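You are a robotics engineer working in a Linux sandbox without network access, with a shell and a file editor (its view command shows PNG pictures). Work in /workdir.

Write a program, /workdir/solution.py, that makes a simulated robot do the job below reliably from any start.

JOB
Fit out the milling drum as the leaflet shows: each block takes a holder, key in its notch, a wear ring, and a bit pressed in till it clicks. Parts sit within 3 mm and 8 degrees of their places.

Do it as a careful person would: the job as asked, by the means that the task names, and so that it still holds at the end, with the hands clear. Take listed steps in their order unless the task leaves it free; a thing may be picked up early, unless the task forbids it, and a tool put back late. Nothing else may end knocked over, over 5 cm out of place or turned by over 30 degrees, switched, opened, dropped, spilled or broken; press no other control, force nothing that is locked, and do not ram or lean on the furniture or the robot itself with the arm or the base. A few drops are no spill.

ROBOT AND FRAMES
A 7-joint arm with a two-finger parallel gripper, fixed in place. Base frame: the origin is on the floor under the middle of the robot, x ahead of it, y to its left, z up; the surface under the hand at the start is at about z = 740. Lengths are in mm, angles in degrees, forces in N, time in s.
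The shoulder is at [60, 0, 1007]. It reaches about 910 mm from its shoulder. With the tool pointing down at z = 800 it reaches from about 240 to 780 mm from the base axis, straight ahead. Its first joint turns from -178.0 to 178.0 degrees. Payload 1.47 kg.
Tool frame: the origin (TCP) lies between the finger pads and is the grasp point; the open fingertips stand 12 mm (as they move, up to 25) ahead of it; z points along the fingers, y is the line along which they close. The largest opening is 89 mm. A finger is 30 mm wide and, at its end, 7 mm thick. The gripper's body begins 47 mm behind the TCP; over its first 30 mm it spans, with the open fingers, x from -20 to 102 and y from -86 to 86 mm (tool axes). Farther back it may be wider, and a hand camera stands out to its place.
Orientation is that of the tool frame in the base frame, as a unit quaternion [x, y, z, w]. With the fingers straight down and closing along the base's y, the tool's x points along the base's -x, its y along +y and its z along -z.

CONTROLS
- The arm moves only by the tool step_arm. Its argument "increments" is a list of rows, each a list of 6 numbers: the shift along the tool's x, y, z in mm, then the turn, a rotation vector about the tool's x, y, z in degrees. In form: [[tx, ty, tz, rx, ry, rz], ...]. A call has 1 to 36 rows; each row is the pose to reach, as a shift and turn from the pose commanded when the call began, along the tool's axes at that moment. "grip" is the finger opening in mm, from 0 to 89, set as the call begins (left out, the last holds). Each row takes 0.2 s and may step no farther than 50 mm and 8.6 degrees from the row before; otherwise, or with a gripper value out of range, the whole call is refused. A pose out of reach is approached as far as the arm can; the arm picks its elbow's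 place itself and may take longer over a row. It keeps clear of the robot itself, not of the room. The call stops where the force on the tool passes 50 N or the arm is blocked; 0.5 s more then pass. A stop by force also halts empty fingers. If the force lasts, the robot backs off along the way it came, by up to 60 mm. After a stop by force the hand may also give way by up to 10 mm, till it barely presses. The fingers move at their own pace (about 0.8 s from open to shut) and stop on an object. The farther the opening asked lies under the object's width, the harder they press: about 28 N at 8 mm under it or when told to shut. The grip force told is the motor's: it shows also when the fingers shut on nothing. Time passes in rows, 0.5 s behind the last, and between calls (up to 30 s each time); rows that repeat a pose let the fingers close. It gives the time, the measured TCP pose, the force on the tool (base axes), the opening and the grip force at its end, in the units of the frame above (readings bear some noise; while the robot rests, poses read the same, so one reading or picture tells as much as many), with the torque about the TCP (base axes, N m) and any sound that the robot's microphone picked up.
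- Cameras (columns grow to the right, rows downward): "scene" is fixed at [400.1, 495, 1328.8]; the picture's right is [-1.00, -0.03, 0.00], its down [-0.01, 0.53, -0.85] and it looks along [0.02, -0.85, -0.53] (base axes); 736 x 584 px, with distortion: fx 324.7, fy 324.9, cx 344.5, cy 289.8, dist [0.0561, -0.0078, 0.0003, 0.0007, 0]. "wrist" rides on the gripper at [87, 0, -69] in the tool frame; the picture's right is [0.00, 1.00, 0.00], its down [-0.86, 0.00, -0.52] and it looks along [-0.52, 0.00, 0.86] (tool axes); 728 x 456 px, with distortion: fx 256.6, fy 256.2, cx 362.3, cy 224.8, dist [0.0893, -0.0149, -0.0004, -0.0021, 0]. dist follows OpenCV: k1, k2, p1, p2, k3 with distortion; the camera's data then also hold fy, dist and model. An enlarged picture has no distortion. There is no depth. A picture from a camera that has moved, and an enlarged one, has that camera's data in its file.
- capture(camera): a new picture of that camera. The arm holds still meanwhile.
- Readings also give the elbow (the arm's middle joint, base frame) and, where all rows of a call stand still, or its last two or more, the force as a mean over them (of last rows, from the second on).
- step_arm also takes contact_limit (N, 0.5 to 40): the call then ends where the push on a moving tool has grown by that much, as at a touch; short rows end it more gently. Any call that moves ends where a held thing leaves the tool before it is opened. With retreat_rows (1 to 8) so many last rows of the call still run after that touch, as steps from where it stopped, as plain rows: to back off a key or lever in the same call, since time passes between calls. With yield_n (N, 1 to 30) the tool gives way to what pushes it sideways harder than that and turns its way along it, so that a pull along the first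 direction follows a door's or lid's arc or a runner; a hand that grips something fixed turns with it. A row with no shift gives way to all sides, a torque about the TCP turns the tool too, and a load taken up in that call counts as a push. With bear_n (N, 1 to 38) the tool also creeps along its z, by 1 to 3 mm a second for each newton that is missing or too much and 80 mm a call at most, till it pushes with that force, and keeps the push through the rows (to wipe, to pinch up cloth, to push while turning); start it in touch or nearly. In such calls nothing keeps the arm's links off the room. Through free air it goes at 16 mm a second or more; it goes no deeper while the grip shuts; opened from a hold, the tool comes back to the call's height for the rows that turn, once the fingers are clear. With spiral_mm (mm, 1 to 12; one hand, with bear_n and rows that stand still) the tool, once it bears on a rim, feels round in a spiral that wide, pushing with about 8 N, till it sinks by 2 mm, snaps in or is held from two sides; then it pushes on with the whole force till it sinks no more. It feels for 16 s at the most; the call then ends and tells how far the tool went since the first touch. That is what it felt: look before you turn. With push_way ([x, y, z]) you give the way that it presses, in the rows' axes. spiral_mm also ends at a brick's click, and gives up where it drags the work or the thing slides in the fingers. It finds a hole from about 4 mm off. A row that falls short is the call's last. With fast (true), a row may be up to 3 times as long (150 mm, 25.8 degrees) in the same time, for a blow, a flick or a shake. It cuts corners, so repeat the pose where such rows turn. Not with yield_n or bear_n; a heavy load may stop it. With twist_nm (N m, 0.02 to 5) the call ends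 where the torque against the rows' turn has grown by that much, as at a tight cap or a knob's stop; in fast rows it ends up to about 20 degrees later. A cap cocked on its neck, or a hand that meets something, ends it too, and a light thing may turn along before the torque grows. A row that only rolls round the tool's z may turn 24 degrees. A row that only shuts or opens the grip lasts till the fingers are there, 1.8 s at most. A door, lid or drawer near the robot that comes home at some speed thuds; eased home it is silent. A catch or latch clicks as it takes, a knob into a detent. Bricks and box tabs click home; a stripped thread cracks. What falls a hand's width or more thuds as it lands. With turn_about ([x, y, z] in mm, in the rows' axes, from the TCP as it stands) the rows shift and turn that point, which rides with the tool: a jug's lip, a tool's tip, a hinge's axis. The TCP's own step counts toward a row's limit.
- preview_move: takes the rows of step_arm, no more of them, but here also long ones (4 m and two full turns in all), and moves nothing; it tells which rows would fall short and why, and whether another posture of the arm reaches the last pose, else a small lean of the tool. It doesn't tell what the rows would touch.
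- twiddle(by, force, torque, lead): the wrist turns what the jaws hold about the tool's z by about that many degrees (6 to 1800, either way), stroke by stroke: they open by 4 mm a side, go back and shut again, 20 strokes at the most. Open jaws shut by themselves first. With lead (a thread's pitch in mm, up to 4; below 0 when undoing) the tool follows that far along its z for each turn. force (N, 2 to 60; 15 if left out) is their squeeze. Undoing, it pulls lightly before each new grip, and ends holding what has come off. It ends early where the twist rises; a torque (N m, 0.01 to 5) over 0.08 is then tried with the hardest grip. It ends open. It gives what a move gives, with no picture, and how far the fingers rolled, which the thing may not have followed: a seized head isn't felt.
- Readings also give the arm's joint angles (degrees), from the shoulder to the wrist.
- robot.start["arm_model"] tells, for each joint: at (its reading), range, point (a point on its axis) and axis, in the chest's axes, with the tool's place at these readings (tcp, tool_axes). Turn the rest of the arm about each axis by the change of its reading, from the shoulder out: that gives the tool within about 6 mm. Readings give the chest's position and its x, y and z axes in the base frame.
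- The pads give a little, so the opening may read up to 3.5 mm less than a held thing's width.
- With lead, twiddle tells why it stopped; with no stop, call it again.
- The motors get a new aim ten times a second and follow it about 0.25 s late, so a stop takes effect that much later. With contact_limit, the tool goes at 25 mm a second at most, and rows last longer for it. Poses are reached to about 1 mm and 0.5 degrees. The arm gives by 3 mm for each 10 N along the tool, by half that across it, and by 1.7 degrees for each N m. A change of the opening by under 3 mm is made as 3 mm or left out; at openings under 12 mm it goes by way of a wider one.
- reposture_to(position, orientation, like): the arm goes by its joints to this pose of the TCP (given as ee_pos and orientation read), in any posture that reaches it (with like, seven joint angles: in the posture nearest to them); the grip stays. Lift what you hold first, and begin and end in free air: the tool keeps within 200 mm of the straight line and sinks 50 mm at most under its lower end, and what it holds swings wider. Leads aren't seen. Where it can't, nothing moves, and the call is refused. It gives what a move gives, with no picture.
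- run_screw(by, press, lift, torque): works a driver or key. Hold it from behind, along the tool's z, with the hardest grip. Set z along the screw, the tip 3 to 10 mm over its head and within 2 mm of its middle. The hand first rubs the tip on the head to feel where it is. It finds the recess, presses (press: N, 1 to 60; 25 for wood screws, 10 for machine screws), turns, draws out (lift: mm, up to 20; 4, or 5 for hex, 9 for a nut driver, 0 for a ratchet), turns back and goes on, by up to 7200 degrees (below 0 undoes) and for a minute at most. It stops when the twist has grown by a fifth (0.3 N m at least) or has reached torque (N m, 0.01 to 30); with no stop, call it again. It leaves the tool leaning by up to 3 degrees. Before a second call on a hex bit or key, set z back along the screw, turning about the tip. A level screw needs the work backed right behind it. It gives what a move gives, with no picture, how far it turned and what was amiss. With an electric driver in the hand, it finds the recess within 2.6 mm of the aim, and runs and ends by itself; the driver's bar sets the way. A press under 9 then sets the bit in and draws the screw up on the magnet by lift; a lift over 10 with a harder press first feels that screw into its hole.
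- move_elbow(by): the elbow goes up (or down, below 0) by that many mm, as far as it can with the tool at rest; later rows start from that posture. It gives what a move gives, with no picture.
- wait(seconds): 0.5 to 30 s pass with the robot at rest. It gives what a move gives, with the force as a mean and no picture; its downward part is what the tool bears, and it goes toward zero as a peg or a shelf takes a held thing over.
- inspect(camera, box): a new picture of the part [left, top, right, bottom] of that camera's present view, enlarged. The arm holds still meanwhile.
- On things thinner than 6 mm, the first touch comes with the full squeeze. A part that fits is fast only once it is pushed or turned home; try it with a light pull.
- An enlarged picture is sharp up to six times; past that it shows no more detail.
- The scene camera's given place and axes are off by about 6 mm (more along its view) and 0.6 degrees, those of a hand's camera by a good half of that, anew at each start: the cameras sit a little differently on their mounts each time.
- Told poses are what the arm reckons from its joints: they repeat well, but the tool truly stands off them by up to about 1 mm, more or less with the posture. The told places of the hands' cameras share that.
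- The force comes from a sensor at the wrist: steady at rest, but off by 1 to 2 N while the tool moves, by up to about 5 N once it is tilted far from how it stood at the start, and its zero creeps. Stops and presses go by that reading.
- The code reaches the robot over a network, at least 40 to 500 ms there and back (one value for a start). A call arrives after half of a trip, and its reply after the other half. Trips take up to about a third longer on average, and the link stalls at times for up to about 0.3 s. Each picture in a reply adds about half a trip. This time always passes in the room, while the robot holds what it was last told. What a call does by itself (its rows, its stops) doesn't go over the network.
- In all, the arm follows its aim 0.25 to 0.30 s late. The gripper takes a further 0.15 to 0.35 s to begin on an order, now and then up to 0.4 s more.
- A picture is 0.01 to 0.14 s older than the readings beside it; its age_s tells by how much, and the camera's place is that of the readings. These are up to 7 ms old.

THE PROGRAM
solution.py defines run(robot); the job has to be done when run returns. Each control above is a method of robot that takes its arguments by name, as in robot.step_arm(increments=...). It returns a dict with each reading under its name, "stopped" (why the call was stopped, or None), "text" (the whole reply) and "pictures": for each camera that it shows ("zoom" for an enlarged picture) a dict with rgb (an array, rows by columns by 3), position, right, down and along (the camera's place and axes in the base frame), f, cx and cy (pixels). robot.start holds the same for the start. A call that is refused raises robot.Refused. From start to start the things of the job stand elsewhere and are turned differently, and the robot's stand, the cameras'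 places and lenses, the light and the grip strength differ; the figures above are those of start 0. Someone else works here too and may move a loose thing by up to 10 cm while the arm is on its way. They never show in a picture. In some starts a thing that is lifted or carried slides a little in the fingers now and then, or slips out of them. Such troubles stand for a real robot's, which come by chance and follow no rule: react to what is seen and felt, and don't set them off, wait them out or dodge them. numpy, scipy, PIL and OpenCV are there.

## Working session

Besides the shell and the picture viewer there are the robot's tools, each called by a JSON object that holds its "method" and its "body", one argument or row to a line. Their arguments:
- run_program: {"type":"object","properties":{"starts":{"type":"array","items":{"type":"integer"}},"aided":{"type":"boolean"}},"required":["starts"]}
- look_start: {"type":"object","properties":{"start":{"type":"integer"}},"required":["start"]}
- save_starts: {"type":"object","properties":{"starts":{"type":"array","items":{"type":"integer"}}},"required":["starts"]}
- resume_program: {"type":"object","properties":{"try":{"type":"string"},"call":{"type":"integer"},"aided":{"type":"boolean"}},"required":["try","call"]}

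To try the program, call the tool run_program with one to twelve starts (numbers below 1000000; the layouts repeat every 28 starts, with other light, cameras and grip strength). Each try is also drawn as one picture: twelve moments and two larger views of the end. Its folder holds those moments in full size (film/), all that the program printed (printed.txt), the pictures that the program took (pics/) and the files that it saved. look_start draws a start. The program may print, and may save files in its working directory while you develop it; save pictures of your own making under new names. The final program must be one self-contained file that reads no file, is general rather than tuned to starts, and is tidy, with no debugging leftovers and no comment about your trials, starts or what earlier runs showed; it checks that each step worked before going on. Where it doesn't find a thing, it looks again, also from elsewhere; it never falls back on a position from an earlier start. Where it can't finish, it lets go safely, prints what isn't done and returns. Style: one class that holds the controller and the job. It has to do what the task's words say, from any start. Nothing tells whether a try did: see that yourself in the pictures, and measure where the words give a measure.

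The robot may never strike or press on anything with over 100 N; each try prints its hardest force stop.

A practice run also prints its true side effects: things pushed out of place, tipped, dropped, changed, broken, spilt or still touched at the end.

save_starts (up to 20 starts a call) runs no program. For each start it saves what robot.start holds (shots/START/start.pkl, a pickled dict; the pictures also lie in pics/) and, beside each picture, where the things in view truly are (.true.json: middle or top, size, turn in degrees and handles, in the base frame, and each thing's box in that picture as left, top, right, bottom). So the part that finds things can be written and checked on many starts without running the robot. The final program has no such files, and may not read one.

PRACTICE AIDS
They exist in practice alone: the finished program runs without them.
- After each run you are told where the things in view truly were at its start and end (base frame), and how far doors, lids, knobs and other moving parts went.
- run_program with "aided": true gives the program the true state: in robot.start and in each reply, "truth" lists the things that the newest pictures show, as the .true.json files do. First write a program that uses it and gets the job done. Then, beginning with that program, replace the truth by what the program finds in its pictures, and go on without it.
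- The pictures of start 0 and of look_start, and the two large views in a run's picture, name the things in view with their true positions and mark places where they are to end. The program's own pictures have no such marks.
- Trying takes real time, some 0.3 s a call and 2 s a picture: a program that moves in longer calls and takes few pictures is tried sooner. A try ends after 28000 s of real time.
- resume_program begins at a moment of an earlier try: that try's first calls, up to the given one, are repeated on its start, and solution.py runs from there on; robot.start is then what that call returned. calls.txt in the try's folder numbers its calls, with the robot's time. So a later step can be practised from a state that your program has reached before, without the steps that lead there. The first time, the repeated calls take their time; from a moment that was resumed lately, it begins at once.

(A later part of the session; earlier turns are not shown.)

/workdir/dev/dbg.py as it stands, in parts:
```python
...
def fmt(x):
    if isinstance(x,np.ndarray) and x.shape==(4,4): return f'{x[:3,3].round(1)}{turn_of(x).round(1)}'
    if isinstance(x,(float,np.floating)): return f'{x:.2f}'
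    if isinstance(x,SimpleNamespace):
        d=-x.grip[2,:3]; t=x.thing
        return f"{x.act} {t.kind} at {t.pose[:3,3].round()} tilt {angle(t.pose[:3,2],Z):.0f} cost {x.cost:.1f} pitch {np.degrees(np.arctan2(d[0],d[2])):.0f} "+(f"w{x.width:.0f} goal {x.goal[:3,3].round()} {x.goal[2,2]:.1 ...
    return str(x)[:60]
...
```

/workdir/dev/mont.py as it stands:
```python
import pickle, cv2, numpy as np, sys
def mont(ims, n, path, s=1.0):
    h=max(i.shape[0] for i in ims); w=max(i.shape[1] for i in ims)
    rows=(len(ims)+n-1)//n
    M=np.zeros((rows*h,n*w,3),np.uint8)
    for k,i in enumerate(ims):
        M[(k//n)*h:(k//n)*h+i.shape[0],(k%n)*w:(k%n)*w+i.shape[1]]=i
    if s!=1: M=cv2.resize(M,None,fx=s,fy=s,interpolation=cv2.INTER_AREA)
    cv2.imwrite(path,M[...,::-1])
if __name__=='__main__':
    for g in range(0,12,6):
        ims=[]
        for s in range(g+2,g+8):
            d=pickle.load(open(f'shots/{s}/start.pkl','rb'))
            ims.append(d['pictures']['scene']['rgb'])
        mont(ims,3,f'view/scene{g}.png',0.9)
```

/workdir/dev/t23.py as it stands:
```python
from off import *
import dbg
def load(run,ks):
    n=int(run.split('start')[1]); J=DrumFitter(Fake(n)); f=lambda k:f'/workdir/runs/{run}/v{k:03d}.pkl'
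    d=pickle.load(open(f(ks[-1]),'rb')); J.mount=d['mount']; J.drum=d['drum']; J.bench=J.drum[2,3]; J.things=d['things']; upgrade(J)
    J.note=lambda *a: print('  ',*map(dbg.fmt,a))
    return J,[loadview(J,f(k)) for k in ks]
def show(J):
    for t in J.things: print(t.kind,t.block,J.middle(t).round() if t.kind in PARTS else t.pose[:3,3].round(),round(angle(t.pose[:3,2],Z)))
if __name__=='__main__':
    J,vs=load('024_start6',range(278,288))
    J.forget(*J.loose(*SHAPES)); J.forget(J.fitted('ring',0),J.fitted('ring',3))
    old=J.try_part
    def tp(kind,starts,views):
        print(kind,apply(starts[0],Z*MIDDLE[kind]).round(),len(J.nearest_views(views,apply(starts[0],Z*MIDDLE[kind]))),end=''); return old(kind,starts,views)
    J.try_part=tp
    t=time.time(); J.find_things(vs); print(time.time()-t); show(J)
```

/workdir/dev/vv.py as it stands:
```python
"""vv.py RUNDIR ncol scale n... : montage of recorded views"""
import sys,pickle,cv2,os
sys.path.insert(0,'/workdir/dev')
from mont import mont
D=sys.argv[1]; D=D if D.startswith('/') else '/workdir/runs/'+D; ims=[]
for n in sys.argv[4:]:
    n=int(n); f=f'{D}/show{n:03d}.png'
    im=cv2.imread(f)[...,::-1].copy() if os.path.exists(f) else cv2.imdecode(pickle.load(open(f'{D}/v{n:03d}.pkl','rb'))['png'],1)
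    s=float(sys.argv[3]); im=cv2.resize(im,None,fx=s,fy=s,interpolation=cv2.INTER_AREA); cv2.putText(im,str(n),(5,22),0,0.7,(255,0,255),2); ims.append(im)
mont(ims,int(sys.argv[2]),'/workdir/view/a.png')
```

{"method": "run_program", "body": {
  "starts": [80,83,84,85,86,87,88,89,90,91,92,93]
}}

```text
start 80: the program ran to its end; ended at 1078 s after 580 calls; force stops 0; side effects: none; picture: runs/036_start80/film.png
truly, at the start (base frame, mm): bit holder middle [71.0, 429.0, 781.0], turned 167.0 degrees; wear ring middle [290.0, 237.0, 745.0], turned 11.0 degrees; bit holder middle [168.0, 629.0, 781.0], turned 139.0 degrees; wear ring middle [634.0, 178.0, 745.0], turned -120.0 degrees; bit holder middle [194.0, 340.0, 781.0], turned -152.0 degrees; wear ring middle [510.0, 12.0, 745.0], turned -176.0 degrees; bit holder middle [158.0, 753.0, 781.0], turned 114.0 degrees; wear ring middle [470.0, 162.0, 745.0], turned -150.0 degrees; cutter bit middle [697.0, 206.0, 759.0], turned -113.0 degrees; cutter bit middle [467.0, 163.0, 764.0], turned -107.0 degrees; cutter bit middle [572.0, 152.0, 759.0], turned -86.0 degrees; cutter bit middle [626.0, 373.0, 759.0], turned -26.0 degrees; holder block middle [53.0, 668.0, 758.0], turned -45.0 degrees
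truly, at the end (base frame, mm): bit holder middle [357.0, 442.0, 865.0], turned -44.0 degrees; wear ring middle [432.0, 405.0, 892.0], turned 85.0 degrees; bit holder middle [193.0, 504.0, 879.0], turned -45.0 degrees; wear ring middle [263.0, 461.0, 911.0], turned -120.0 degrees; bit holder middle [439.0, 411.0, 853.0], turned -44.0 degrees; wear ring middle [348.0, 433.0, 903.0], turned -111.0 degrees; bit holder middle [275.0, 473.0, 874.0], turned -44.0 degrees; wear ring middle [178.0, 489.0, 914.0], turned -26.0 degrees; cutter bit middle [431.0, 404.0, 902.0], turned -26.0 degrees; cutter bit middle [346.0, 431.0, 913.0], turned 69.0 degrees; cutter bit middle [174.0, 486.0, 922.0], turned 36.0 degrees; cutter bit middle [260.0, 458.0, 921.0], turned 38.0 degrees; bit block middle [559.0, 260.0, 760.0], turned -59.0 degrees; leaflet middle [487.0, 658.0, 873.0], turned -59.0 degrees
Setback: the holder isn't where it was.
Setback: the bit doesn't sit right.
The drum is fitted out.

start 83: the program ran to its end; ended at 1213 s after 789 calls; force stops 0; side effects: none; picture: runs/036_start83/film.png
truly, at the start (base frame, mm): bit holder middle [411.0, 372.0, 766.0], turned 46.0 degrees; wear ring middle [366.0, -101.0, 745.0], turned -12.0 degrees; bit holder middle [294.0, 347.0, 781.0], turned -59.0 degrees; wear ring middle [614.0, -17.0, 745.0], turned 117.0 degrees; bit holder middle [276.0, 486.0, 781.0], turned -86.0 degrees; wear ring middle [315.0, 26.0, 745.0], turned -148.0 degrees; bit holder middle [300.0, 165.0, 781.0], turned -126.0 degrees; wear ring middle [636.0, -152.0, 745.0], turned 86.0 degrees; cutter bit middle [258.0, -127.0, 759.0], turned -70.0 degrees; cutter bit middle [310.0, 73.0, 759.0], turned 93.0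 degrees; cutter bit middle [238.0, -296.0, 759.0], turned -139.0 degrees; cutter bit middle [372.0, -313.0, 759.0], turned -135.0 degrees; bit block middle [490.0, -185.0, 760.0], turned -90.0 degrees
truly, at the end (base frame, mm): bit holder middle [393.0, 270.0, 879.0], turned -90.0 degrees; wear ring middle [452.0, 110.0, 903.0], turned 52.0 degrees; bit holder middle [501.0, 30.0, 853.0], turned -91.0 degrees; wear ring middle [492.0, 30.0, 892.0], turned 130.0 degrees; bit holder middle [466.0, 110.0, 865.0], turned -90.0 degrees; wear ring middle [315.0, 26.0, 745.0], turned -148.0 degrees; bit holder middle [426.0, 189.0, 883.0], turned -99.0 degrees; wear ring middle [372.0, 270.0, 914.0], turned -96.0 degrees; cutter bit middle [367.0, 270.0, 922.0], turned -21.0 degrees; cutter bit middle [310.0, 73.0, 759.0], turned 93.0 degrees; cutter bit middle [449.0, 110.0, 913.0], turned 28.0 degrees; cutter bit middle [490.0, 30.0, 901.0], turned -25.0 degrees; leaflet middle [765.0, 266.0, 873.0], turned -106.0 degrees; bit block middle [490.0, -185.0, 760.0], turned -90.0 degrees
Setback: the ring doesn't sit right.
Setback: the holder doesn't sit right.
Setback: couldn't make out the holder's key.
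Setback: had to look for a holder.
Setback: had to look for a holder.
Setback: had to look for a holder.
Setback: had to look for a holder.
Setback: had to look for a holder.
Setback: had to look for a holder.
Setback: had to look for a holder.
Setback: had to look for a holder.
Setback: the ring isn't where it was.
Not done: the holder of block 3, the ring of block 3, the bit of block 3.

start 84: the program ran to its end; ended at 1089 s after 636 calls; force stops 0; side effects: none; picture: runs/036_start84/film.png
truly, at the start (base frame, mm): bit holder middle [722.0, 43.0, 781.0], turned 58.0 degrees; wear ring middle [191.0, -320.0, 745.0], turned -93.0 degrees; bit holder middle [710.0, -109.0, 781.0], turned 135.0 degrees; wear ring middle [218.0, -240.0, 745.0], turned 156.0 degrees; bit holder middle [587.0, -277.0, 781.0], turned 86.0 degrees; wear ring middle [104.0, -356.0, 745.0], turned 86.0 degrees; bit holder middle [523.0, -105.0, 791.0], turned 154.0 degrees; wear ring middle [27.0, -432.0, 745.0], turned 142.0 degrees; cutter bit middle [287.0, -175.0, 759.0], turned -174.0 degrees; cutter bit middle [273.0, -529.0, 759.0], turned 49.0 degrees; cutter bit middle [95.0, -616.0, 759.0], turned 126.0 degrees; cutter bit middle [292.0, -750.0, 759.0], turned 178.0 degrees; bit block middle [283.0, -634.0, 760.0], turned -126.0 degrees
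truly, at the end (base frame, mm): bit holder middle [469.0, -157.0, 879.0], turned -135.0 degrees; wear ring middle [369.0, -397.0, 892.0], turned -109.0 degrees; bit holder middle [438.0, -240.0, 874.0], turned -135.0 degrees; wear ring middle [454.0, -142.0, 914.0], turned -88.0 degrees; bit holder middle [375.0, -403.0, 852.0], turned -135.0 degrees; wear ring middle [398.0, -313.0, 903.0], turned 128.0 degrees; bit holder middle [407.0, -322.0, 865.0], turned -135.0 degrees; wear ring middle [426.0, -228.0, 911.0], turned 8.0 degrees; cutter bit middle [423.0, -225.0, 920.0], turned -3.0 degrees; cutter bit middle [395.0, -311.0, 913.0], turned 148.0 degrees; cutter bit middle [367.0, -395.0, 902.0], turned -138.0 degrees; cutter bit middle [450.0, -139.0, 922.0], turned -79.0 degrees; leaflet middle [628.0, -496.0, 873.0], turned -134.0 degrees
Setback: the ring slipped out of the fingers.
Setback: the ring slipped out of the fingers.
Setback: the ring isn't in its seat.
The drum is fitted out.

start 85: the program ran to its end; ended at 1062 s after 603 calls; force stops 0; side effects: none; picture: runs/036_start85/film.png
truly, at the start (base frame, mm): bit holder middle [273.0, 662.0, 781.0], turned 107.0 degrees; wear ring middle [425.0, 114.0, 745.0], turned -51.0 degrees; bit holder middle [94.0, 672.0, 781.0], turned 69.0 degrees; wear ring middle [669.0, 434.0, 745.0], turned -15.0 degrees; bit holder middle [158.0, 379.0, 781.0], turned 10.0 degrees; wear ring middle [541.0, 101.0, 745.0], turned -40.0 degrees; bit holder middle [340.0, 592.0, 781.0], turned 72.0 degrees; wear ring middle [236.0, 334.0, 745.0], turned -151.0 degrees; cutter bit middle [725.0, 222.0, 759.0], turned -14.0 degrees; cutter bit middle [424.0, 54.0, 759.0], turned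 93.0 degrees; cutter bit middle [612.0, 473.0, 759.0], turned 88.0 degrees; cutter bit middle [521.0, 478.0, 759.0], turned -61.0 degrees; holder block middle [167.0, 743.0, 758.0], turned -43.0 degrees
truly, at the end (base frame, mm): bit holder middle [311.0, 438.0, 874.0], turned -45.0 degrees; wear ring middle [213.0, 454.0, 914.0], turned -127.0 degrees; bit holder middle [228.0, 469.0, 879.0], turned -45.0 degrees; wear ring middle [468.0, 369.0, 892.0], turned 107.0 degrees; bit holder middle [393.0, 407.0, 865.0], turned -44.0 degrees; wear ring middle [298.0, 426.0, 911.0], turned 115.0 degrees; bit holder middle [475.0, 375.0, 853.0], turned -44.0 degrees; wear ring middle [383.0, 398.0, 903.0], turned 9.0 degrees; cutter bit middle [381.0, 396.0, 913.0], turned 64.0 degrees; cutter bit middle [467.0, 368.0, 902.0], turned -71.0 degrees; cutter bit middle [296.0, 423.0, 920.0], turned 57.0 degrees; cutter bit middle [210.0, 450.0, 922.0], turned 49.0 degrees; bit block middle [625.0, 281.0, 760.0], turned -35.0 degrees
Setback: the fingers didn't get a true hold of the ring.
Setback: the ring isn't where it was.
The drum is fitted out.

start 86: the program ran to its end; ended at 1001 s after 523 calls; force stops 0; side effects: none; picture: runs/036_start86/film.png
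truly, at the start (base frame, mm): bit holder middle [619.0, 245.0, 781.0], turned 63.0 degrees; wear ring middle [380.0, -282.0, 745.0], turned -23.0 degrees; bit holder middle [585.0, 365.0, 781.0], turned 78.0 degrees; wear ring middle [458.0, -327.0, 745.0], turned -67.0 degrees; bit holder middle [322.0, 261.0, 781.0], turned -171.0 degrees; wear ring middle [332.0, -10.0, 745.0], turned 91.0 degrees; bit holder middle [599.0, 464.0, 781.0], turned -132.0 degrees; wear ring middle [554.0, -166.0, 745.0], turned 31.0 degrees; cutter bit middle [364.0, -161.0, 759.0], turned 71.0 degrees; cutter bit middle [498.0, -193.0, 759.0], turned -103.0 degrees; cutter bit middle [668.0, -222.0, 759.0], turned 80.0 degrees; cutter bit middle [494.0, -263.0, 759.0], turned 107.0 degrees; holder block middle [460.0, 435.0, 758.0], turned -90.0 degrees
truly, at the end (base frame, mm): bit holder middle [551.0, -20.0, 853.0], turned -90.0 degrees; wear ring middle [502.0, 60.0, 903.0], turned 55.0 degrees; bit holder middle [480.0, 140.0, 874.0], turned -89.0 degrees; wear ring middle [462.0, 140.0, 911.0], turned -113.0 degrees; bit holder middle [516.0, 60.0, 865.0], turned -90.0 degrees; wear ring middle [422.0, 220.0, 914.0], turned 145.0 degrees; bit holder middle [443.0, 220.0, 879.0], turned -90.0 degrees; wear ring middle [541.0, -20.0, 892.0], turned 32.0 degrees; cutter bit middle [539.0, -20.0, 902.0], turned -65.0 degrees; cutter bit middle [499.0, 60.0, 913.0], turned -82.0 degrees; cutter bit middle [458.0, 140.0, 919.0], turned 58.0 degrees; cutter bit middle [417.0, 220.0, 922.0], turned 23.0 degrees; leaflet middle [822.0, 200.0, 873.0], turned -87.0 degrees
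Setback: the bit doesn't sit right.
Setback: the bit isn't where it was.
The drum is fitted out.

start 87: the program ran to its end; ended at 968 s after 612 calls; force stops 0; side effects: none; picture: runs/036_start87/film.png
truly, at the start (base frame, mm): bit holder middle [576.0, 298.0, 791.0], turned 19.0 degrees; wear ring middle [434.0, -198.0, 745.0], turned -173.0 degrees; bit holder middle [534.0, 548.0, 781.0], turned -179.0 degrees; wear ring middle [640.0, -382.0, 745.0], turned 93.0 degrees; bit holder middle [423.0, 239.0, 781.0], turned 74.0 degrees; wear ring middle [476.0, -356.0, 745.0], turned -74.0 degrees; bit holder middle [775.0, 419.0, 781.0], turned -19.0 degrees; wear ring middle [432.0, -38.0, 745.0], turned -69.0 degrees; cutter bit middle [598.0, -134.0, 759.0], turned -116.0 degrees; cutter bit middle [436.0, -195.0, 763.0], turned 103.0 degrees; cutter bit middle [505.0, -267.0, 759.0], turned -138.0 degrees; cutter bit middle [806.0, -170.0, 759.0], turned -43.0 degrees; bit block middle [640.0, -235.0, 760.0], turned -90.0 degrees
truly, at the end (base frame, mm): bit holder middle [651.0, -20.0, 853.0], turned -89.0 degrees; wear ring middle [522.0, 220.0, 914.0], turned -158.0 degrees; bit holder middle [543.0, 220.0, 879.0], turned -90.0 degrees; wear ring middle [562.0, 140.0, 911.0], turned -100.0 degrees; bit holder middle [616.0, 60.0, 865.0], turned -89.0 degrees; wear ring middle [602.0, 60.0, 903.0], turned 123.0 degrees; bit holder middle [579.0, 140.0, 874.0], turned -90.0 degrees; wear ring middle [642.0, -20.0, 892.0], turned -99.0 degrees; cutter bit middle [558.0, 140.0, 920.0], turned 172.0 degrees; cutter bit middle [599.0, 60.0, 913.0], turned 88.0 degrees; cutter bit middle [640.0, -20.0, 903.0], turned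 -82.0 degrees; cutter bit middle [517.0, 220.0, 922.0], turned 60.0 degrees; leaflet middle [916.0, 89.0, 873.0], turned -83.0 degrees; bit block middle [640.0, -235.0, 760.0], turned -90.0 degrees
Setback: the bit slipped out of the fingers.
The drum is fitted out.

start 88: the program ran to its end; ended at 897 s after 540 calls; force stops 0; side effects: none; picture: runs/036_start88/film.png
truly, at the start (base frame, mm): bit holder middle [425.0, 558.0, 781.0], turned -103.0 degrees; wear ring middle [403.0, -262.0, 745.0], turned -173.0 degrees; bit holder middle [326.0, 416.0, 781.0], turned -21.0 degrees; wear ring middle [662.0, -334.0, 745.0], turned 138.0 degrees; bit holder middle [352.0, 289.0, 781.0], turned 39.0 degrees; wear ring middle [420.0, -348.0, 745.0], turned 97.0 degrees; bit holder middle [590.0, 340.0, 781.0], turned 3.0 degrees; wear ring middle [316.0, -58.0, 745.0], turned -112.0 degrees; cutter bit middle [664.0, -156.0, 759.0], turned 112.0 degrees; cutter bit middle [361.0, -195.0, 759.0], turned -119.0 degrees; cutter bit middle [301.0, -318.0, 759.0], turned -16.0 degrees; cutter bit middle [274.0, -159.0, 759.0], turned 60.0 degrees; leaflet middle [742.0, 168.0, 873.0], turned -89.0 degrees
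truly, at the end (base frame, mm): bit holder middle [443.0, 220.0, 879.0], turned -90.0 degrees; wear ring middle [542.0, -20.0, 892.0], turned -39.0 degrees; bit holder middle [480.0, 140.0, 874.0], turned -91.0 degrees; wear ring middle [462.0, 140.0, 911.0], turned 95.0 degrees; bit holder middle [516.0, 60.0, 865.0], turned -90.0 degrees; wear ring middle [502.0, 60.0, 903.0], turned -171.0 degrees; bit holder middle [551.0, -20.0, 853.0], turned -90.0 degrees; wear ring middle [422.0, 220.0, 914.0], turned -9.0 degrees; cutter bit middle [539.0, -19.0, 902.0], turned -47.0 degrees; cutter bit middle [499.0, 60.0, 912.0], turned 30.0 degrees; cutter bit middle [458.0, 140.0, 919.0], turned -19.0 degrees; cutter bit middle [417.0, 220.0, 922.0], turned -3.0 degrees; leaflet middle [742.0, 168.0, 873.0], turned -89.0 degrees; bit block middle [540.0, -235.0, 760.0], turned -90.0 degrees
Setback: the ring slipped out of the fingers.
The drum is fitted out.

start 89: the program ran to its end; ended at 920 s after 577 calls; force stops 0; side effects: none; picture: runs/036_start89/film.png
truly, at the start (base frame, mm): bit holder middle [434.0, 547.0, 791.0], turned -93.0 degrees; wear ring middle [342.0, 109.0, 745.0], turned 5.0 degrees; bit holder middle [405.0, 797.0, 781.0], turned 45.0 degrees; wear ring middle [260.0, 52.0, 745.0], turned 72.0 degrees; bit holder middle [308.0, 458.0, 781.0], turned -98.0 degrees; wear ring middle [349.0, -52.0, 745.0], turned -59.0 degrees; bit holder middle [260.0, 668.0, 781.0], turned -105.0 degrees; wear ring middle [449.0, -60.0, 745.0], turned -48.0 degrees; cutter bit middle [291.0, -89.0, 759.0], turned 46.0 degrees; cutter bit middle [581.0, 154.0, 759.0], turned 86.0 degrees; cutter bit middle [229.0, -45.0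, 759.0], turned 92.0 degrees; cutter bit middle [598.0, 223.0, 759.0], turned -8.0 degrees
truly, at the end (base frame, mm): bit holder middle [466.0, 310.0, 865.0], turned -91.0 degrees; wear ring middle [412.0, 390.0, 911.0], turned 125.0 degrees; bit holder middle [393.0, 470.0, 879.0], turned -91.0 degrees; wear ring middle [372.0, 470.0, 914.0], turned 61.0 degrees; bit holder middle [501.0, 230.0, 852.0], turned -89.0 degrees; wear ring middle [452.0, 310.0, 903.0], turned -101.0 degrees; bit holder middle [430.0, 390.0, 874.0], turned -90.0 degrees; wear ring middle [491.0, 230.0, 892.0], turned 59.0 degrees; cutter bit middle [490.0, 230.0, 902.0], turned 123.0 degrees; cutter bit middle [449.0, 310.0, 913.0], turned -17.0 degrees; cutter bit middle [408.0, 390.0, 920.0], turned 6.0 degrees; cutter bit middle [367.0, 470.0, 922.0], turned 83.0 degrees; bit block middle [505.0, 59.0, 760.0], turned -83.0 degrees; leaflet middle [777.0, 307.0, 873.0], turned -92.0 degrees
Setback: the bit slipped out of the fingers.
Setback: the bit slipped out of the fingers.
The drum is fitted out.

start 90: the program ran to its end; ended at 1054 s after 588 calls; force stops 0; side effects: none; picture: runs/036_start90/film.png
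truly, at the start (base frame, mm): bit holder middle [53.0, 458.0, 781.0], turned -92.0 degrees; wear ring middle [646.0, 140.0, 745.0], turned 179.0 degrees; bit holder middle [166.0, 697.0, 781.0], turned -132.0 degrees; wear ring middle [406.0, 119.0, 745.0], turned 21.0 degrees; bit holder middle [89.0, 539.0, 781.0], turned 18.0 degrees; wear ring middle [547.0, 66.0, 745.0], turned 132.0 degrees; bit holder middle [-6.0, 787.0, 781.0], turned -27.0 degrees; wear ring middle [301.0, 289.0, 745.0], turned 31.0 degrees; cutter bit middle [585.0, 400.0, 759.0], turned 48.0 degrees; cutter bit middle [458.0, 268.0, 759.0], turned 34.0 degrees; cutter bit middle [642.0, 138.0, 763.0], turned -110.0 degrees; cutter bit middle [492.0, 455.0, 759.0], turned -38.0 degrees; bit block middle [583.0, 251.0, 760.0], turned -45.0 degrees
truly, at the end (base frame, mm): bit holder middle [275.0, 473.0, 874.0], turned -44.0 degrees; wear ring middle [178.0, 489.0, 914.0], turned -59.0 degrees; bit holder middle [357.0, 442.0, 865.0], turned -45.0 degrees; wear ring middle [348.0, 433.0, 903.0], turned 156.0 degrees; bit holder middle [439.0, 411.0, 852.0], turned -45.0 degrees; wear ring middle [263.0, 461.0, 911.0], turned -63.0 degrees; bit holder middle [193.0, 504.0, 879.0], turned -45.0 degrees; wear ring middle [432.0, 404.0, 892.0], turned 150.0 degrees; cutter bit middle [346.0, 431.0, 913.0], turned 13.0 degrees; cutter bit middle [260.0, 459.0, 920.0], turned 34.0 degrees; cutter bit middle [431.0, 403.0, 902.0], turned -1.0 degrees; cutter bit middle [174.0, 486.0, 922.0], turned -23.0 degrees
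The drum is fitted out.

start 91: the program ran to its end; ended at 949 s after 617 calls; force stops 0; side effects: wj holder2 on the floor; picture: runs/036_start91/film.png
truly, at the start (base frame, mm): bit holder middle [581.0, 280.0, 781.0], turned 175.0 degrees; wear ring middle [456.0, -425.0, 745.0], turned -32.0 degrees; bit holder middle [439.0, 383.0, 781.0], turned 77.0 degrees; wear ring middle [713.0, -134.0, 745.0], turned -174.0 degrees; bit holder middle [494.0, 492.0, 781.0], turned 112.0 degrees; wear ring middle [754.0, -385.0, 745.0], turned -12.0 degrees; bit holder middle [388.0, 186.0, 781.0], turned 98.0 degrees; wear ring middle [487.0, -306.0, 745.0], turned 67.0 degrees; cutter bit middle [400.0, -350.0, 759.0], turned 36.0 degrees; cutter bit middle [406.0, -420.0, 759.0], turned 121.0 degrees; cutter bit middle [397.0, -122.0, 759.0], turned -66.0 degrees; cutter bit middle [792.0, -30.0, 759.0], turned 154.0 degrees
truly, at the end (base frame, mm): bit holder middle [650.0, -70.0, 852.0], turned -90.0 degrees; wear ring middle [562.0, 90.0, 911.0], turned -38.0 degrees; bit holder middle [89.0, 406.0, 20.0], turned -75.0 degrees; wear ring middle [641.0, -70.0, 892.0], turned 170.0 degrees; bit holder middle [579.0, 90.0, 874.0], turned -90.0 degrees; wear ring middle [754.0, -385.0, 745.0], turned -12.0 degrees; bit holder middle [616.0, 10.0, 865.0], turned -89.0 degrees; wear ring middle [602.0, 10.0, 903.0], turned 156.0 degrees; cutter bit middle [400.0, -350.0, 759.0], turned 36.0 degrees; cutter bit middle [599.0, 10.0, 913.0], turned -52.0 degrees; cutter bit middle [558.0, 90.0, 920.0], turned 72.0 degrees; cutter bit middle [639.0, -70.0, 902.0], turned -81.0 degrees; leaflet middle [936.0, 26.0, 873.0], turned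 -93.0 degrees; bit block middle [640.0, -285.0, 760.0], turned -90.0 degrees
Setback: the holder slipped out of the fingers.
Setback: had to look for a holder.
Setback: had to look for a holder.
Setback: had to look for a holder.
Setback: had to look for a holder.
Setback: had to look for a holder.
Setback: had to look for a holder.
Setback: had to look for a holder.
Setback: had to look for a holder.
Setback: had to look for a holder.
Not done: the holder of block 4, the ring of block 4, the bit of block 4.

start 92: the program ran to its end; ended at 846 s after 540 calls; force stops 0; side effects: none; picture: runs/036_start92/film.png
truly, at the start (base frame, mm): bit holder middle [336.0, 166.0, 781.0], turned 92.0 degrees; wear ring middle [486.0, -334.0, 745.0], turned -178.0 degrees; bit holder middle [394.0, 324.0, 781.0], turned 45.0 degrees; wear ring middle [405.0, -140.0, 745.0], turned 125.0 degrees; bit holder middle [508.0, 242.0, 791.0], turned -101.0 degrees; wear ring middle [417.0, 40.0, 745.0], turned -143.0 degrees; bit holder middle [403.0, 488.0, 781.0], turned -128.0 degrees; wear ring middle [688.0, -32.0, 745.0], turned 83.0 degrees; cutter bit middle [594.0, -139.0, 799.0], turned 58.0 degrees; cutter bit middle [681.0, 24.0, 759.0], turned 6.0 degrees; cutter bit middle [427.0, -236.0, 759.0], turned -112.0 degrees; cutter bit middle [609.0, -403.0, 759.0], turned -143.0 degrees; bit block middle [590.0, -285.0, 760.0], turned -90.0 degrees
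truly, at the end (base frame, mm): bit holder middle [566.0, 10.0, 865.0], turned -90.0 degrees; wear ring middle [552.0, 10.0, 903.0], turned -142.0 degrees; bit holder middle [529.0, 90.0, 874.0], turned -89.0 degrees; wear ring middle [591.0, -70.0, 892.0], turned -129.0 degrees; bit holder middle [601.0, -70.0, 853.0], turned -90.0 degrees; wear ring middle [471.0, 170.0, 914.0], turned 96.0 degrees; bit holder middle [493.0, 170.0, 879.0], turned -90.0 degrees; wear ring middle [512.0, 90.0, 911.0], turned 26.0 degrees; cutter bit middle [589.0, -70.0, 901.0], turned 138.0 degrees; cutter bit middle [467.0, 170.0, 922.0], turned -48.0 degrees; cutter bit middle [549.0, 10.0, 913.0], turned 42.0 degrees; cutter bit middle [508.0, 90.0, 919.0], turned -17.0 degrees; leaflet middle [870.0, -7.0, 873.0], turned -90.0 degrees; bit block middle [590.0, -285.0, 760.0], turned -90.0 degrees
Setback: the ring slipped out of the fingers.
Setback: the ring slipped out of the fingers.
The drum is fitted out.

start 93: the program ran to its end; ended at 786 s after 509 calls; force stops 0; side effects: none; picture: runs/036_start93/film.png
truly, at the start (base frame, mm): bit holder middle [868.0, 13.0, 781.0], turned 170.0 degrees; wear ring middle [243.0, -433.0, 745.0], turned 30.0 degrees; bit holder middle [657.0, 51.0, 781.0], turned 134.0 degrees; wear ring middle [494.0, -515.0, 745.0], turned 35.0 degrees; bit holder middle [804.0, -190.0, 781.0], turned -140.0 degrees; wear ring middle [130.0, -606.0, 745.0], turned 139.0 degrees; bit holder middle [500.0, -63.0, 781.0], turned -3.0 degrees; wear ring middle [380.0, -262.0, 745.0], turned 64.0 degrees; cutter bit middle [371.0, -716.0, 759.0], turned 125.0 degrees; cutter bit middle [164.0, -457.0, 759.0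], turned -160.0 degrees; cutter bit middle [318.0, -472.0, 759.0], turned 152.0 degrees; cutter bit middle [277.0, -322.0, 759.0], turned 110.0 degrees
truly, at the end (base frame, mm): bit holder middle [575.0, -193.0, 879.0], turned -134.0 degrees; wear ring middle [504.0, -348.0, 903.0], turned 152.0 degrees; bit holder middle [544.0, -275.0, 874.0], turned -135.0 degrees; wear ring middle [560.0, -178.0, 914.0], turned 24.0 degrees; bit holder middle [513.0, -357.0, 865.0], turned -135.0 degrees; wear ring middle [532.0, -263.0, 911.0], turned 92.0 degrees; bit holder middle [481.0, -439.0, 852.0], turned -135.0 degrees; wear ring middle [475.0, -432.0, 892.0], turned -9.0 degrees; cutter bit middle [502.0, -346.0, 913.0], turned -129.0 degrees; cutter bit middle [474.0, -431.0, 902.0], turned -137.0 degrees; cutter bit middle [556.0, -175.0, 923.0], turned 39.0 degrees; cutter bit middle [529.0, -260.0, 920.0], turned -79.0 degrees; leaflet middle [771.0, -510.0, 873.0], turned -149.0 degrees; bit block middle [322.0, -583.0, 760.0], turned -135.0 degrees
The drum is fitted out.
```

```bash
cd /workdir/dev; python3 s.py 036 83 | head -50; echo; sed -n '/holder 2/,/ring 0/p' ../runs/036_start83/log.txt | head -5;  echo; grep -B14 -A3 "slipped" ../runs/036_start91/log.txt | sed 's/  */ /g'
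```

```text
# 036_start83
   ( 121 [121 v34] plan fit holder at [301. 164. 740.] tilt 0 cost 2.3 pitch 15 w44 goal [451. 190. 840.] 0.9 )
[136 v36] on [-1.4 0. 3.3][-0. -0.1 0.1] [1.4, 0.3, -4.7]
[152 v40] refit holder 0.49 [3.6 -1.3 0.2][-1.7 -3.2 0. ]
[152 v40] second thoughts 0.74 [0.3 0.2 110.7][179.8 -1.3 -0.5]
[155 v41] plan shift holder at [412. 411. 752.] tilt 69 cost 11.7 pitch 75 w44 goal [408. 708. 762.] 0.0
[181 v46] refit holder 0.76 [5.5 2.5 0.8][-0.2 -0.3 -0. ]
[186 v47] key 20.73 12.00
   ( 186 [186 v47] plan fit holder at [411. 703. 762.] tilt 90 cost 2.2 pitch 45 w44 goal [418. 269. 848.] 0.8 )
[200 v49] in hand 0.68 [1.2 0.5 0.3][0.2 -16.6 0. ]
   ( 280 [280 v67] plan fit ring at [635. -153. 741.] tilt 1 cost 2.4 pitch 15 w44 goal [415. 189. 908.] 0.9 )
[289] heard thud
[289] STOP the held thing left the tool; the commanded pose is now the measured one
[295 v70] check ring 2 0.55 [0.6 0.9 1.4] 12.86
[295 v70] !!! the ring doesn't sit right
[300 v72] check holder 2 0.78 [-0.1 1.2 9.7] 2.17
[300 v72] !!! the holder doesn't sit right
[326 v80] key 0.88 0.00
[328 v81] key 2.32 141.00
[331 v82] key 6.29 60.00
[331 v82] !!! couldn't make out the holder's key
[363 v96] found [1, 0, 0]
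[399 v110] found [1, 0, 0]
[399 v110] !!! had to look for a holder
[421 v120] found [1, 0, 0]
[421 v120] !!! had to look for a holder
[443 v130] found [1, 0, 0]
[443 v130] !!! had to look for a holder
[465 v140] found [1, 0, 0]
[465 v140] !!! had to look for a holder
[487 v150] found [1, 0, 0]
[487 v150] !!! had to look for a holder
[509 v160] found [1, 0, 0]
[509 v160] !!! had to look for a holder
[531 v170] found [1, 0, 0]
[531 v170] !!! had to look for a holder
[553 v180] found [1, 0, 0]
[553 v180] !!! had to look for a holder
[571 v186] second thoughts 0.46 [-4.5 -12. 4.7][-3.2 43.6 -108.8]
[571 v186] !!! the ring isn't where it was

== state 101 holder 2 t=181
[115 v33] refit holder 0.72 [ 0.2 -0.1 -1.5][-0.1 -0.1 -0. ]
[121 v34] refit holder 0.68 [ 0. -0. -0.][0. 0. 0.]
[121 v34] key 24.83 0.00
[121 v34] refit holder 0.74 [ 0.1 -0.1 -0.1][-0.  -0.  -1.1]

[100 v29] on [-1.5 1.3 3.1][0.2 0.1 0.2] [-3.9, -3.4, 6.4]
[103 v30] refit holder 0.57 [-0.1 0.2 -0.4][0. 0.2 0. ]
== state 103 holder 2 t=184
[115 v33] refit holder 0.70 [-1.4 1. -1.6][0.6 0.8 0. ]
[120 v34] refit holder 0.66 [-0. 0. 0.][-0. -0. -0.]
[120 v34] key 31.39 0.00
[120 v34] refit holder 0.71 [-0. 0.2 0.2][ 0.1 0. -1.3]
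== state 120 holder 2 t=206
[120 v34] plan fit holder at [435. 384. 741.] tilt 0 cost 0.6 pitch 15 w44 goal [601. 91. 840.] 0.9
[125 v35] refit holder 0.68 [0.4 0.2 0.2][-0.1 0.1 -0. ]
[126 v35] down [ 0.6 -0.3 -0.1][0.4 0.3 0.1] None
[127 v35] grip 44.00 44.00 [0.0, 0.5, 0.2]
[128 v35] lift 44.00 [-0.1, 0.0, -6.0] None [30. 0. 30.]
[129] STOP stopped in row 4: the held thing left the tool; the commanded pose is now the measured one
[129 v35] !!! the holder slipped out of the fingers
[130] heard thud
[160 v49] refit bit 0.71 [-0.3 -0.5 0.1][-0.5 0.4 -0. ]
[160 v49] refit bit 0.66 [-0.1 0.6 -0.2][ 0.6 0. -0. ]
```

```bash
cd /workdir/dev; sed -n '/^== state 121/,/^== state 14/p;/^== state 21/,/^\[331/p' ../runs/036_start83/log.txt | sed 's/  */ /g' | grep -v "^==" | head -80; python3 vv.py 036_start83 4 0.5 36 37 54 68 69 70 71 72 78 79 80 81; sed -n '125,133p' ../runs/036_start91/calls.txt | cut -c1-300
```

```text
[121 v34] plan fit holder at [301. 164. 740.] tilt 0 cost 2.3 pitch 15 w44 goal [451. 190. 840.] 0.9
[127 v35] refit holder 0.75 [-0. 0.1 0.4][ 0. -0.1 0. ]
[128 v35] down [-0.4 -0.3 0.2][ 0. 0. -0.2] None
[129 v35] grip 44.10 44.00 [-0.2, 0.6, -0.1]
[130 v35] lift 44.10 [-0.4, 0.3, -6.2] None [12. 0. 30.]
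[133 v36] in hand 0.61 [-0.7 0.4 0.3][-0.1 0.2 0. ]
[133 v36] seat 0.87 [-0.3 -0.4 0. ][ 0. -0. -0.] 64
[135 v36] in [-1.4 0.1 3.4][ 0.1 -0. 0.1] [1.2, 0.1, -4.7]
[136 v36] on [-1.4 0. 3.3][-0. -0.1 0.1] [1.4, 0.3, -4.7]
[139 v37] refit holder 0.61 [-0.3 -0.1 -0.6][ 0.4 -0. -0. ]
[152 v40] refit holder 0.49 [ 3.6 -1.3 0.2][-1.7 -3.2 0. ]
[152 v40] second thoughts 0.74 [ 0.3 0.2 110.7][179.8 -1.3 -0.5]
[155 v41] refit holder 0.59 [-0. 0. -0.][-0. -0. -0.]
[155 v41] key 46.98 3.00
[155 v41] refit holder 0.74 [ 0.2 -0.1 -0.3][ 0.2 -0.1 -0.4]
[155 v41] plan shift holder at [412. 411. 752.] tilt 69 cost 11.7 pitch 75 w44 goal [408. 708. 762.] 0.0
[160 v42] refit holder 0.76 [ 0.1 -0. -0. ][ 0.1 0. -0. ]
[161 v42] down [ 0.3 -0.3 0.1][-0. 0.4 0. ] None
[162 v42] grip 44.10 44.00 [1.0, 0.0, 0.1]
[163 v42] lift 44.10 [0.6, -0.4, -6.0] None [-8. -9. 30.]
[168 v43] in hand 0.71 [-0.3 0.1 -1. ][-0.1 -0.4 -0.2]
[170 v43] lowered [ 1.2 0. -4.2][ 0. 0.3 -0. ] stopped in row 8: the force on the tool changed by as much a
[181 v46] refit holder 0.76 [5.5 2.5 0.8][-0.2 -0.3 -0. ]
[186 v47] refit holder 0.74 [ 0. -0. -0.][0. 0. 0.]
[186 v47] key 20.73 12.00
[186 v47] refit holder 0.79 [ 0. -0.1 -0.1][ 0. 0.1 -1.6]
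[186 v47] plan fit holder at [411. 703. 762.] tilt 90 cost 2.2 pitch 45 w44 goal [418. 269. 848.] 0.8
[192 v48] refit holder 0.75 [-0.2 0.1 0.4][-0. -0. -0.]
[193 v48] down [-0.8 -0.4 0.6][ 0.1 -0.2 -0.2] None
[194 v48] grip 44.10 44.00 [1.7, -1.1, 1.2]
[195 v48] lift 43.50 [1.9, -1.2, -4.7] None [ 0. 0. 30.]
[200 v49] in hand 0.68 [1.2 0.5 0.3][ 0.2 -16.6 0. ]
[204 v50] in hand 0.67 [-0. -0.1 -0. ][ 0.1 -0.1 -0. ]
[204 v50] seat 0.85 [-0.4 0.3 -0.1][ 0. -0. -0.] 50
[206 v50] in [ 0.9 -0. -0.1][ 0.3 -0.2 -0.3] [0.2, -0.6, -5.3]
[209 v51] refit holder 0.75 [ 0.2 -0.2 -0.1][-0.2 -0. -0. ]
[217 v53] seat 0.84 [ 0.2 -0.3 -0.6][ 0. -0. -0.] 66
[217 v53] check holder 3 0.78 [ 0.5 -0.3 0.2] 0.28
[217 v53] seat 0.83 [ 0. 0. -0.7][ 0. -0. -0.] 78
[217 v53] check holder 2 0.77 [ 0.5 -0.2 -0.1] 0.25
[224 v55] seat 0.87 [-0.1 -0.2 -0.8][-0. -0. -0.] 76
[224 v55] check holder 1 0.77 [ 0.6 -0.1 0.2] 0.38
[224 v55] seat 0.86 [-0.3 0. -0.8][0. 0. 0.] 71
[224 v55] check holder 0 0.80 [-0.2 0. -0.2] 0.22
[232 v57] refit ring 0.79 [ 0.3 -0.4 -0.4][ 0.2 -0.8 -0. ]
[232 v57] plan fit ring at [613. -17. 741.] tilt 1 cost 0.9 pitch 0 w44 goal [493. 30. 889.] 1.0
[237 v58] refit ring 0.74 [ 0.2 0. -0.2][-0. -0. -0.]
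[238 v58] down [ 0. -0.2 0.8][-0.1 -0. 0.1] None
[239 v58] grip 44.10 44.00 [-0.1, -0.2, 0.2]
[240 v58] lift 44.10 [0.0, -0.2, -0.7] None [ 0. 0. 30.]
[244 v59] in hand 0.75 [ 0.4 0.5 -0.2][ 0. -0.6 0. ]
[244 v59] seat 0.71 [-0.3 0.2 -0. ][0. 0. 0.] 61
[246 v59] in [ 0.1 0. -1.2][0.2 0. 0. ] [0.2, -0.8, 0.6]
[249 v60] refit ring 0.78 [ 0.2 -0.1 -0.1][ 0.1 -0.1 0. ]
[257 v62] refit ring 0.76 [-0.3 0.2 -1.1][0.6 0.5 0. ]
[257 v62] plan fit ring at [ 365. -101. 741.] tilt 1 cost 2.0 pitch 15 w44 goal [454. 110. 900.] 0.9
[262 v63] refit ring 0.81 [ 0.3 -0.1 -0.3][ 0. -0. 0.]
[263 v63] down [ 0.4 -0.3 0.3][-0.1 0.1 -0.2] None
[264 v63] grip 44.10 44.00 [-0.3, 0.2, 0.1]
[265 v63] lift 44.10 [-0.4, 0.1, -1.0] None [12. 0. 30.]
[269 v64] in hand 0.74 [ 1.7 -0. -0.5][0.1 0.2 0. ]
[269 v64] seat 0.67 [ 0.1 -0.4 -0.1][ 0. 0. -0.] 76
[271 v64] in [-0.7 0.8 1.3][ 0.5 -0. -0.1] [-0.6, -0.3, 0.2]
[274 v65] refit ring 0.70 [ 0.5 -0.7 -0.4][ 0.1 -0. 0. ]
[280 v67] refit ring 0.80 [ 0.2 -0.2 -0.4][-0.1 -0.9 0. ]
[280 v67] plan fit ring at [ 635. -153. 741.] tilt 1 cost 2.4 pitch 15 w44 goal [415. 189. 908.] 0.9
[283 v68] refit ring 0.76 [ 0.2 -0.1 -0.2][-0. 0. 0.]
[284 v68] down [-0.2 -0.7 0.2][ 0.2 0.2 -0.1] None
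[285 v68] grip 43.50 44.00 [-0.3, 0.2, -0.1]
[286 v68] lift 43.50 [-0.4, 0.3, -1.0] None [ 0. 0. 30.]
[289] heard thud
[289] STOP the held thing left the tool; the commanded pose is now the measured one
[295 v70] seat 0.84 [ 0. -0.2 -0.8][ 0. -0. -0.] 84
[295 v70] check ring 2 0.55 [0.6 0.9 1.4] 12.86
[295 v70] !!! the ring doesn't sit right
[300 v72] seat 0.84 [ 0.3 -0.1 -0.7][ 0. -0. -0.] 66
[300 v72] check holder 3 0.79 [ 0.7 -0.4 0.2] 0.36
[300 v72] seat 0.84 [ 0. 0.1 -0.7][ 0. -0. -0.] 77
[300 v72] check holder 2 0.78 [-0.1 1.2 9.7] 2.17
[300 v72] !!! the holder doesn't sit right
125 213.3 s inspect
126 216.4 s step_arm
127 218.3 s step_arm
128 220.2 s step_arm
129 222.1 s step_arm
130 223.2 s step_arm
131 225.0 s reposture_to
132 226.8 s reposture_to
133 226.8 s inspect
```

View /workdir/view/a.png

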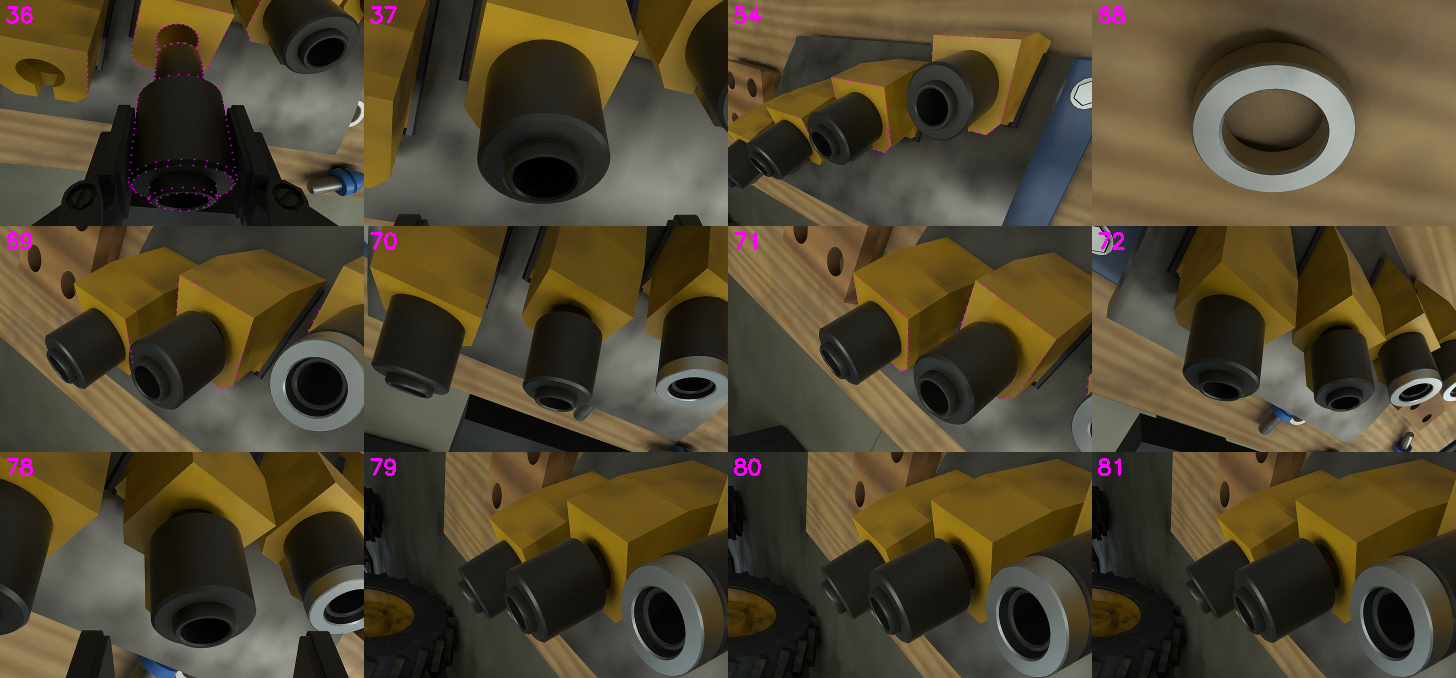

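```bash
cd /workdir/dev; python3 vv.py 036_start91 3 0.6 10 32 34 35 36 38; cat > t40.py <<'E'
from t23 import *
J,vs=load('036_start91',[35]); show(J); print(dbg.fmt(J.drum),dbg.fmt(J.tool))
E
python3 t40.py; grep -h -B3 "left the tool" ../runs/0{25,27,35,36}_start*/log.txt | grep -E "lift|STOP|in hand" | sed 's/  */ /g; s/; the comm.*//' | cut -c1-90
```

```text
leaflet None [841.  33. 740.] 0
holder stand None [559. 386. 741.] 0
bit stand None [ 640. -284.  741.] 0
bit None [786. -25. 759.] 89
bit None [ 404. -354.  760.] 89
bit None [ 399. -127.  760.] 89
bit None [ 412. -415.  760.] 90
holder None [491. 492. 791.] 1
holder 0 [651. -69. 863.] 16
holder None [435. 384. 791.] 0
holder 1 [615.  11. 875.] 22
ring None [ 713. -133.  745.] 0
ring None [ 487. -305.  746.] 0
ring None [ 456. -423.  747.] 0
ring None [ 754. -383.  746.] 1
[590.3  50.9 740.3][0.  0.  0.3] [433.  385.4 865.2][ 39.5 160.7  -4.8]
[226 v56] lift 44.10 [-0.1, 0.2, -0.8] None
[227] STOP stopped in row 5: the held thing left the tool
[375 v89] lift 37.40 [-0.1, 0.2, -3.3] None
[376] STOP stopped in row 4: the held thing left the tool
[496 v120] lift 37.40 [0.1, -0.2, -3.0] None
[497] STOP stopped in row 3: the held thing left the tool
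[311 v71] lift 43.90 [0.4, 0.4, -1.3] None
[312] STOP stopped in row 5: the held thing left the tool
[121 v38] in hand 0.78 [ 0.6 0. -0. ][ 0.1 -5.6 0. ]
[125] STOP stopped in row 3: the held thing left the tool
[329 v74] lift 44.00 [0.1, 0.3, -0.9] None
[330] STOP stopped in row 4: the held thing left the tool
[77 v30] lift 43.90 [-0.2, 0.5, -6.0] None
[78] STOP stopped in row 4: the held thing left the tool
[463 v97] lift 33.30 [0.0, 1.2, 0.3] None
[464] STOP stopped in row 1: the held thing left the tool
[228 v57] lift 43.90 [-0.7, 0.1, -0.6] None [39. 39. 30.]
[230] STOP the held thing left the tool
[307 v70] lift 43.70 [-0.4, -0.5, -0.2] None [21. 21. 75.]
[308] STOP stopped in row 4: the held thing left the tool
[88 v28] lift 43.90 [0.0, 0.3, -5.8] None [ 39. -39. 30.]
[89] STOP stopped in row 4: the held thing left the tool
[192] STOP stopped in row 6: the held thing left the tool
[136 v35] lift 44.10 [-0.2, 0.4, -5.7] None [ 9. -8. 30.]
[138] STOP the held thing left the tool
[350 v81] lift 43.60 [-0.3, 0.2, -1.1] None [-8. -9. 30.]
[352] STOP the held thing left the tool
[574] STOP stopped in row 6: the held thing left the tool
[61 v21] lift 44.10 [-0.5, -0.2, -6.0] None [ 0. 0. 30.]
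[63] STOP the held thing left the tool
[248 v61] lift 43.60 [0.1, 0.2, -0.7] None [ 0. 0. 30.]
[249] STOP stopped in row 4: the held thing left the tool
[317 v77] lift 44.00 [0.0, -0.6, -0.7] None [ 0. -12. 30.]
[319] STOP the held thing left the tool
[286 v68] lift 43.50 [-0.4, 0.3, -1.0] None [ 0. 0. 30.]
[289] STOP the held thing left the tool
[263 v61] lift 39.80 [-0.1, -0.1, -0.3] None [ 39. -39. 30.]
[264] STOP stopped in row 1: the held thing left the tool
[291 v68] lift 43.70 [-0.3, -0.5, -0.8] None [ 0. 0. 30.]
[292] STOP stopped in row 6: the held thing left the tool
[333 v79] lift 43.70 [-0.4, -0.3, -1.0] None [ 21. -21. 30.]
[335] STOP the held thing left the tool
[353 v80] lift 37.70 [0.5, 0.6, -3.6] None [ 0. 0. 30.]
[354] STOP stopped in row 5: the held thing left the tool
[262 v62] lift 44.00 [0.2, -1.1, -0.2] None [ 0. 0. 30.]
[263] STOP stopped in row 5: the held thing left the tool
[324 v76] lift 38.00 [0.4, -0.7, -3.5] None [30. 0. 30.]
[326] STOP the held thing left the tool
[492 v102] lift 38.00 [0.1, 0.0, -3.5] None [21. 21. 30.]
[493] STOP stopped in row 5: the held thing left the tool
[128 v35] lift 44.00 [-0.1, 0.0, -6.0] None [30. 0. 30.]
[129] STOP stopped in row 4: the held thing left the tool
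[266 v66] lift 43.70 [-0.2, 0.6, -0.2] None [ 0. 0. 30.]
[267] STOP stopped in row 6: the held thing left the tool
[268] STOP stopped in row 1: the held thing left the tool
[311] STOP stopped in row 6: the held thing left the tool
```

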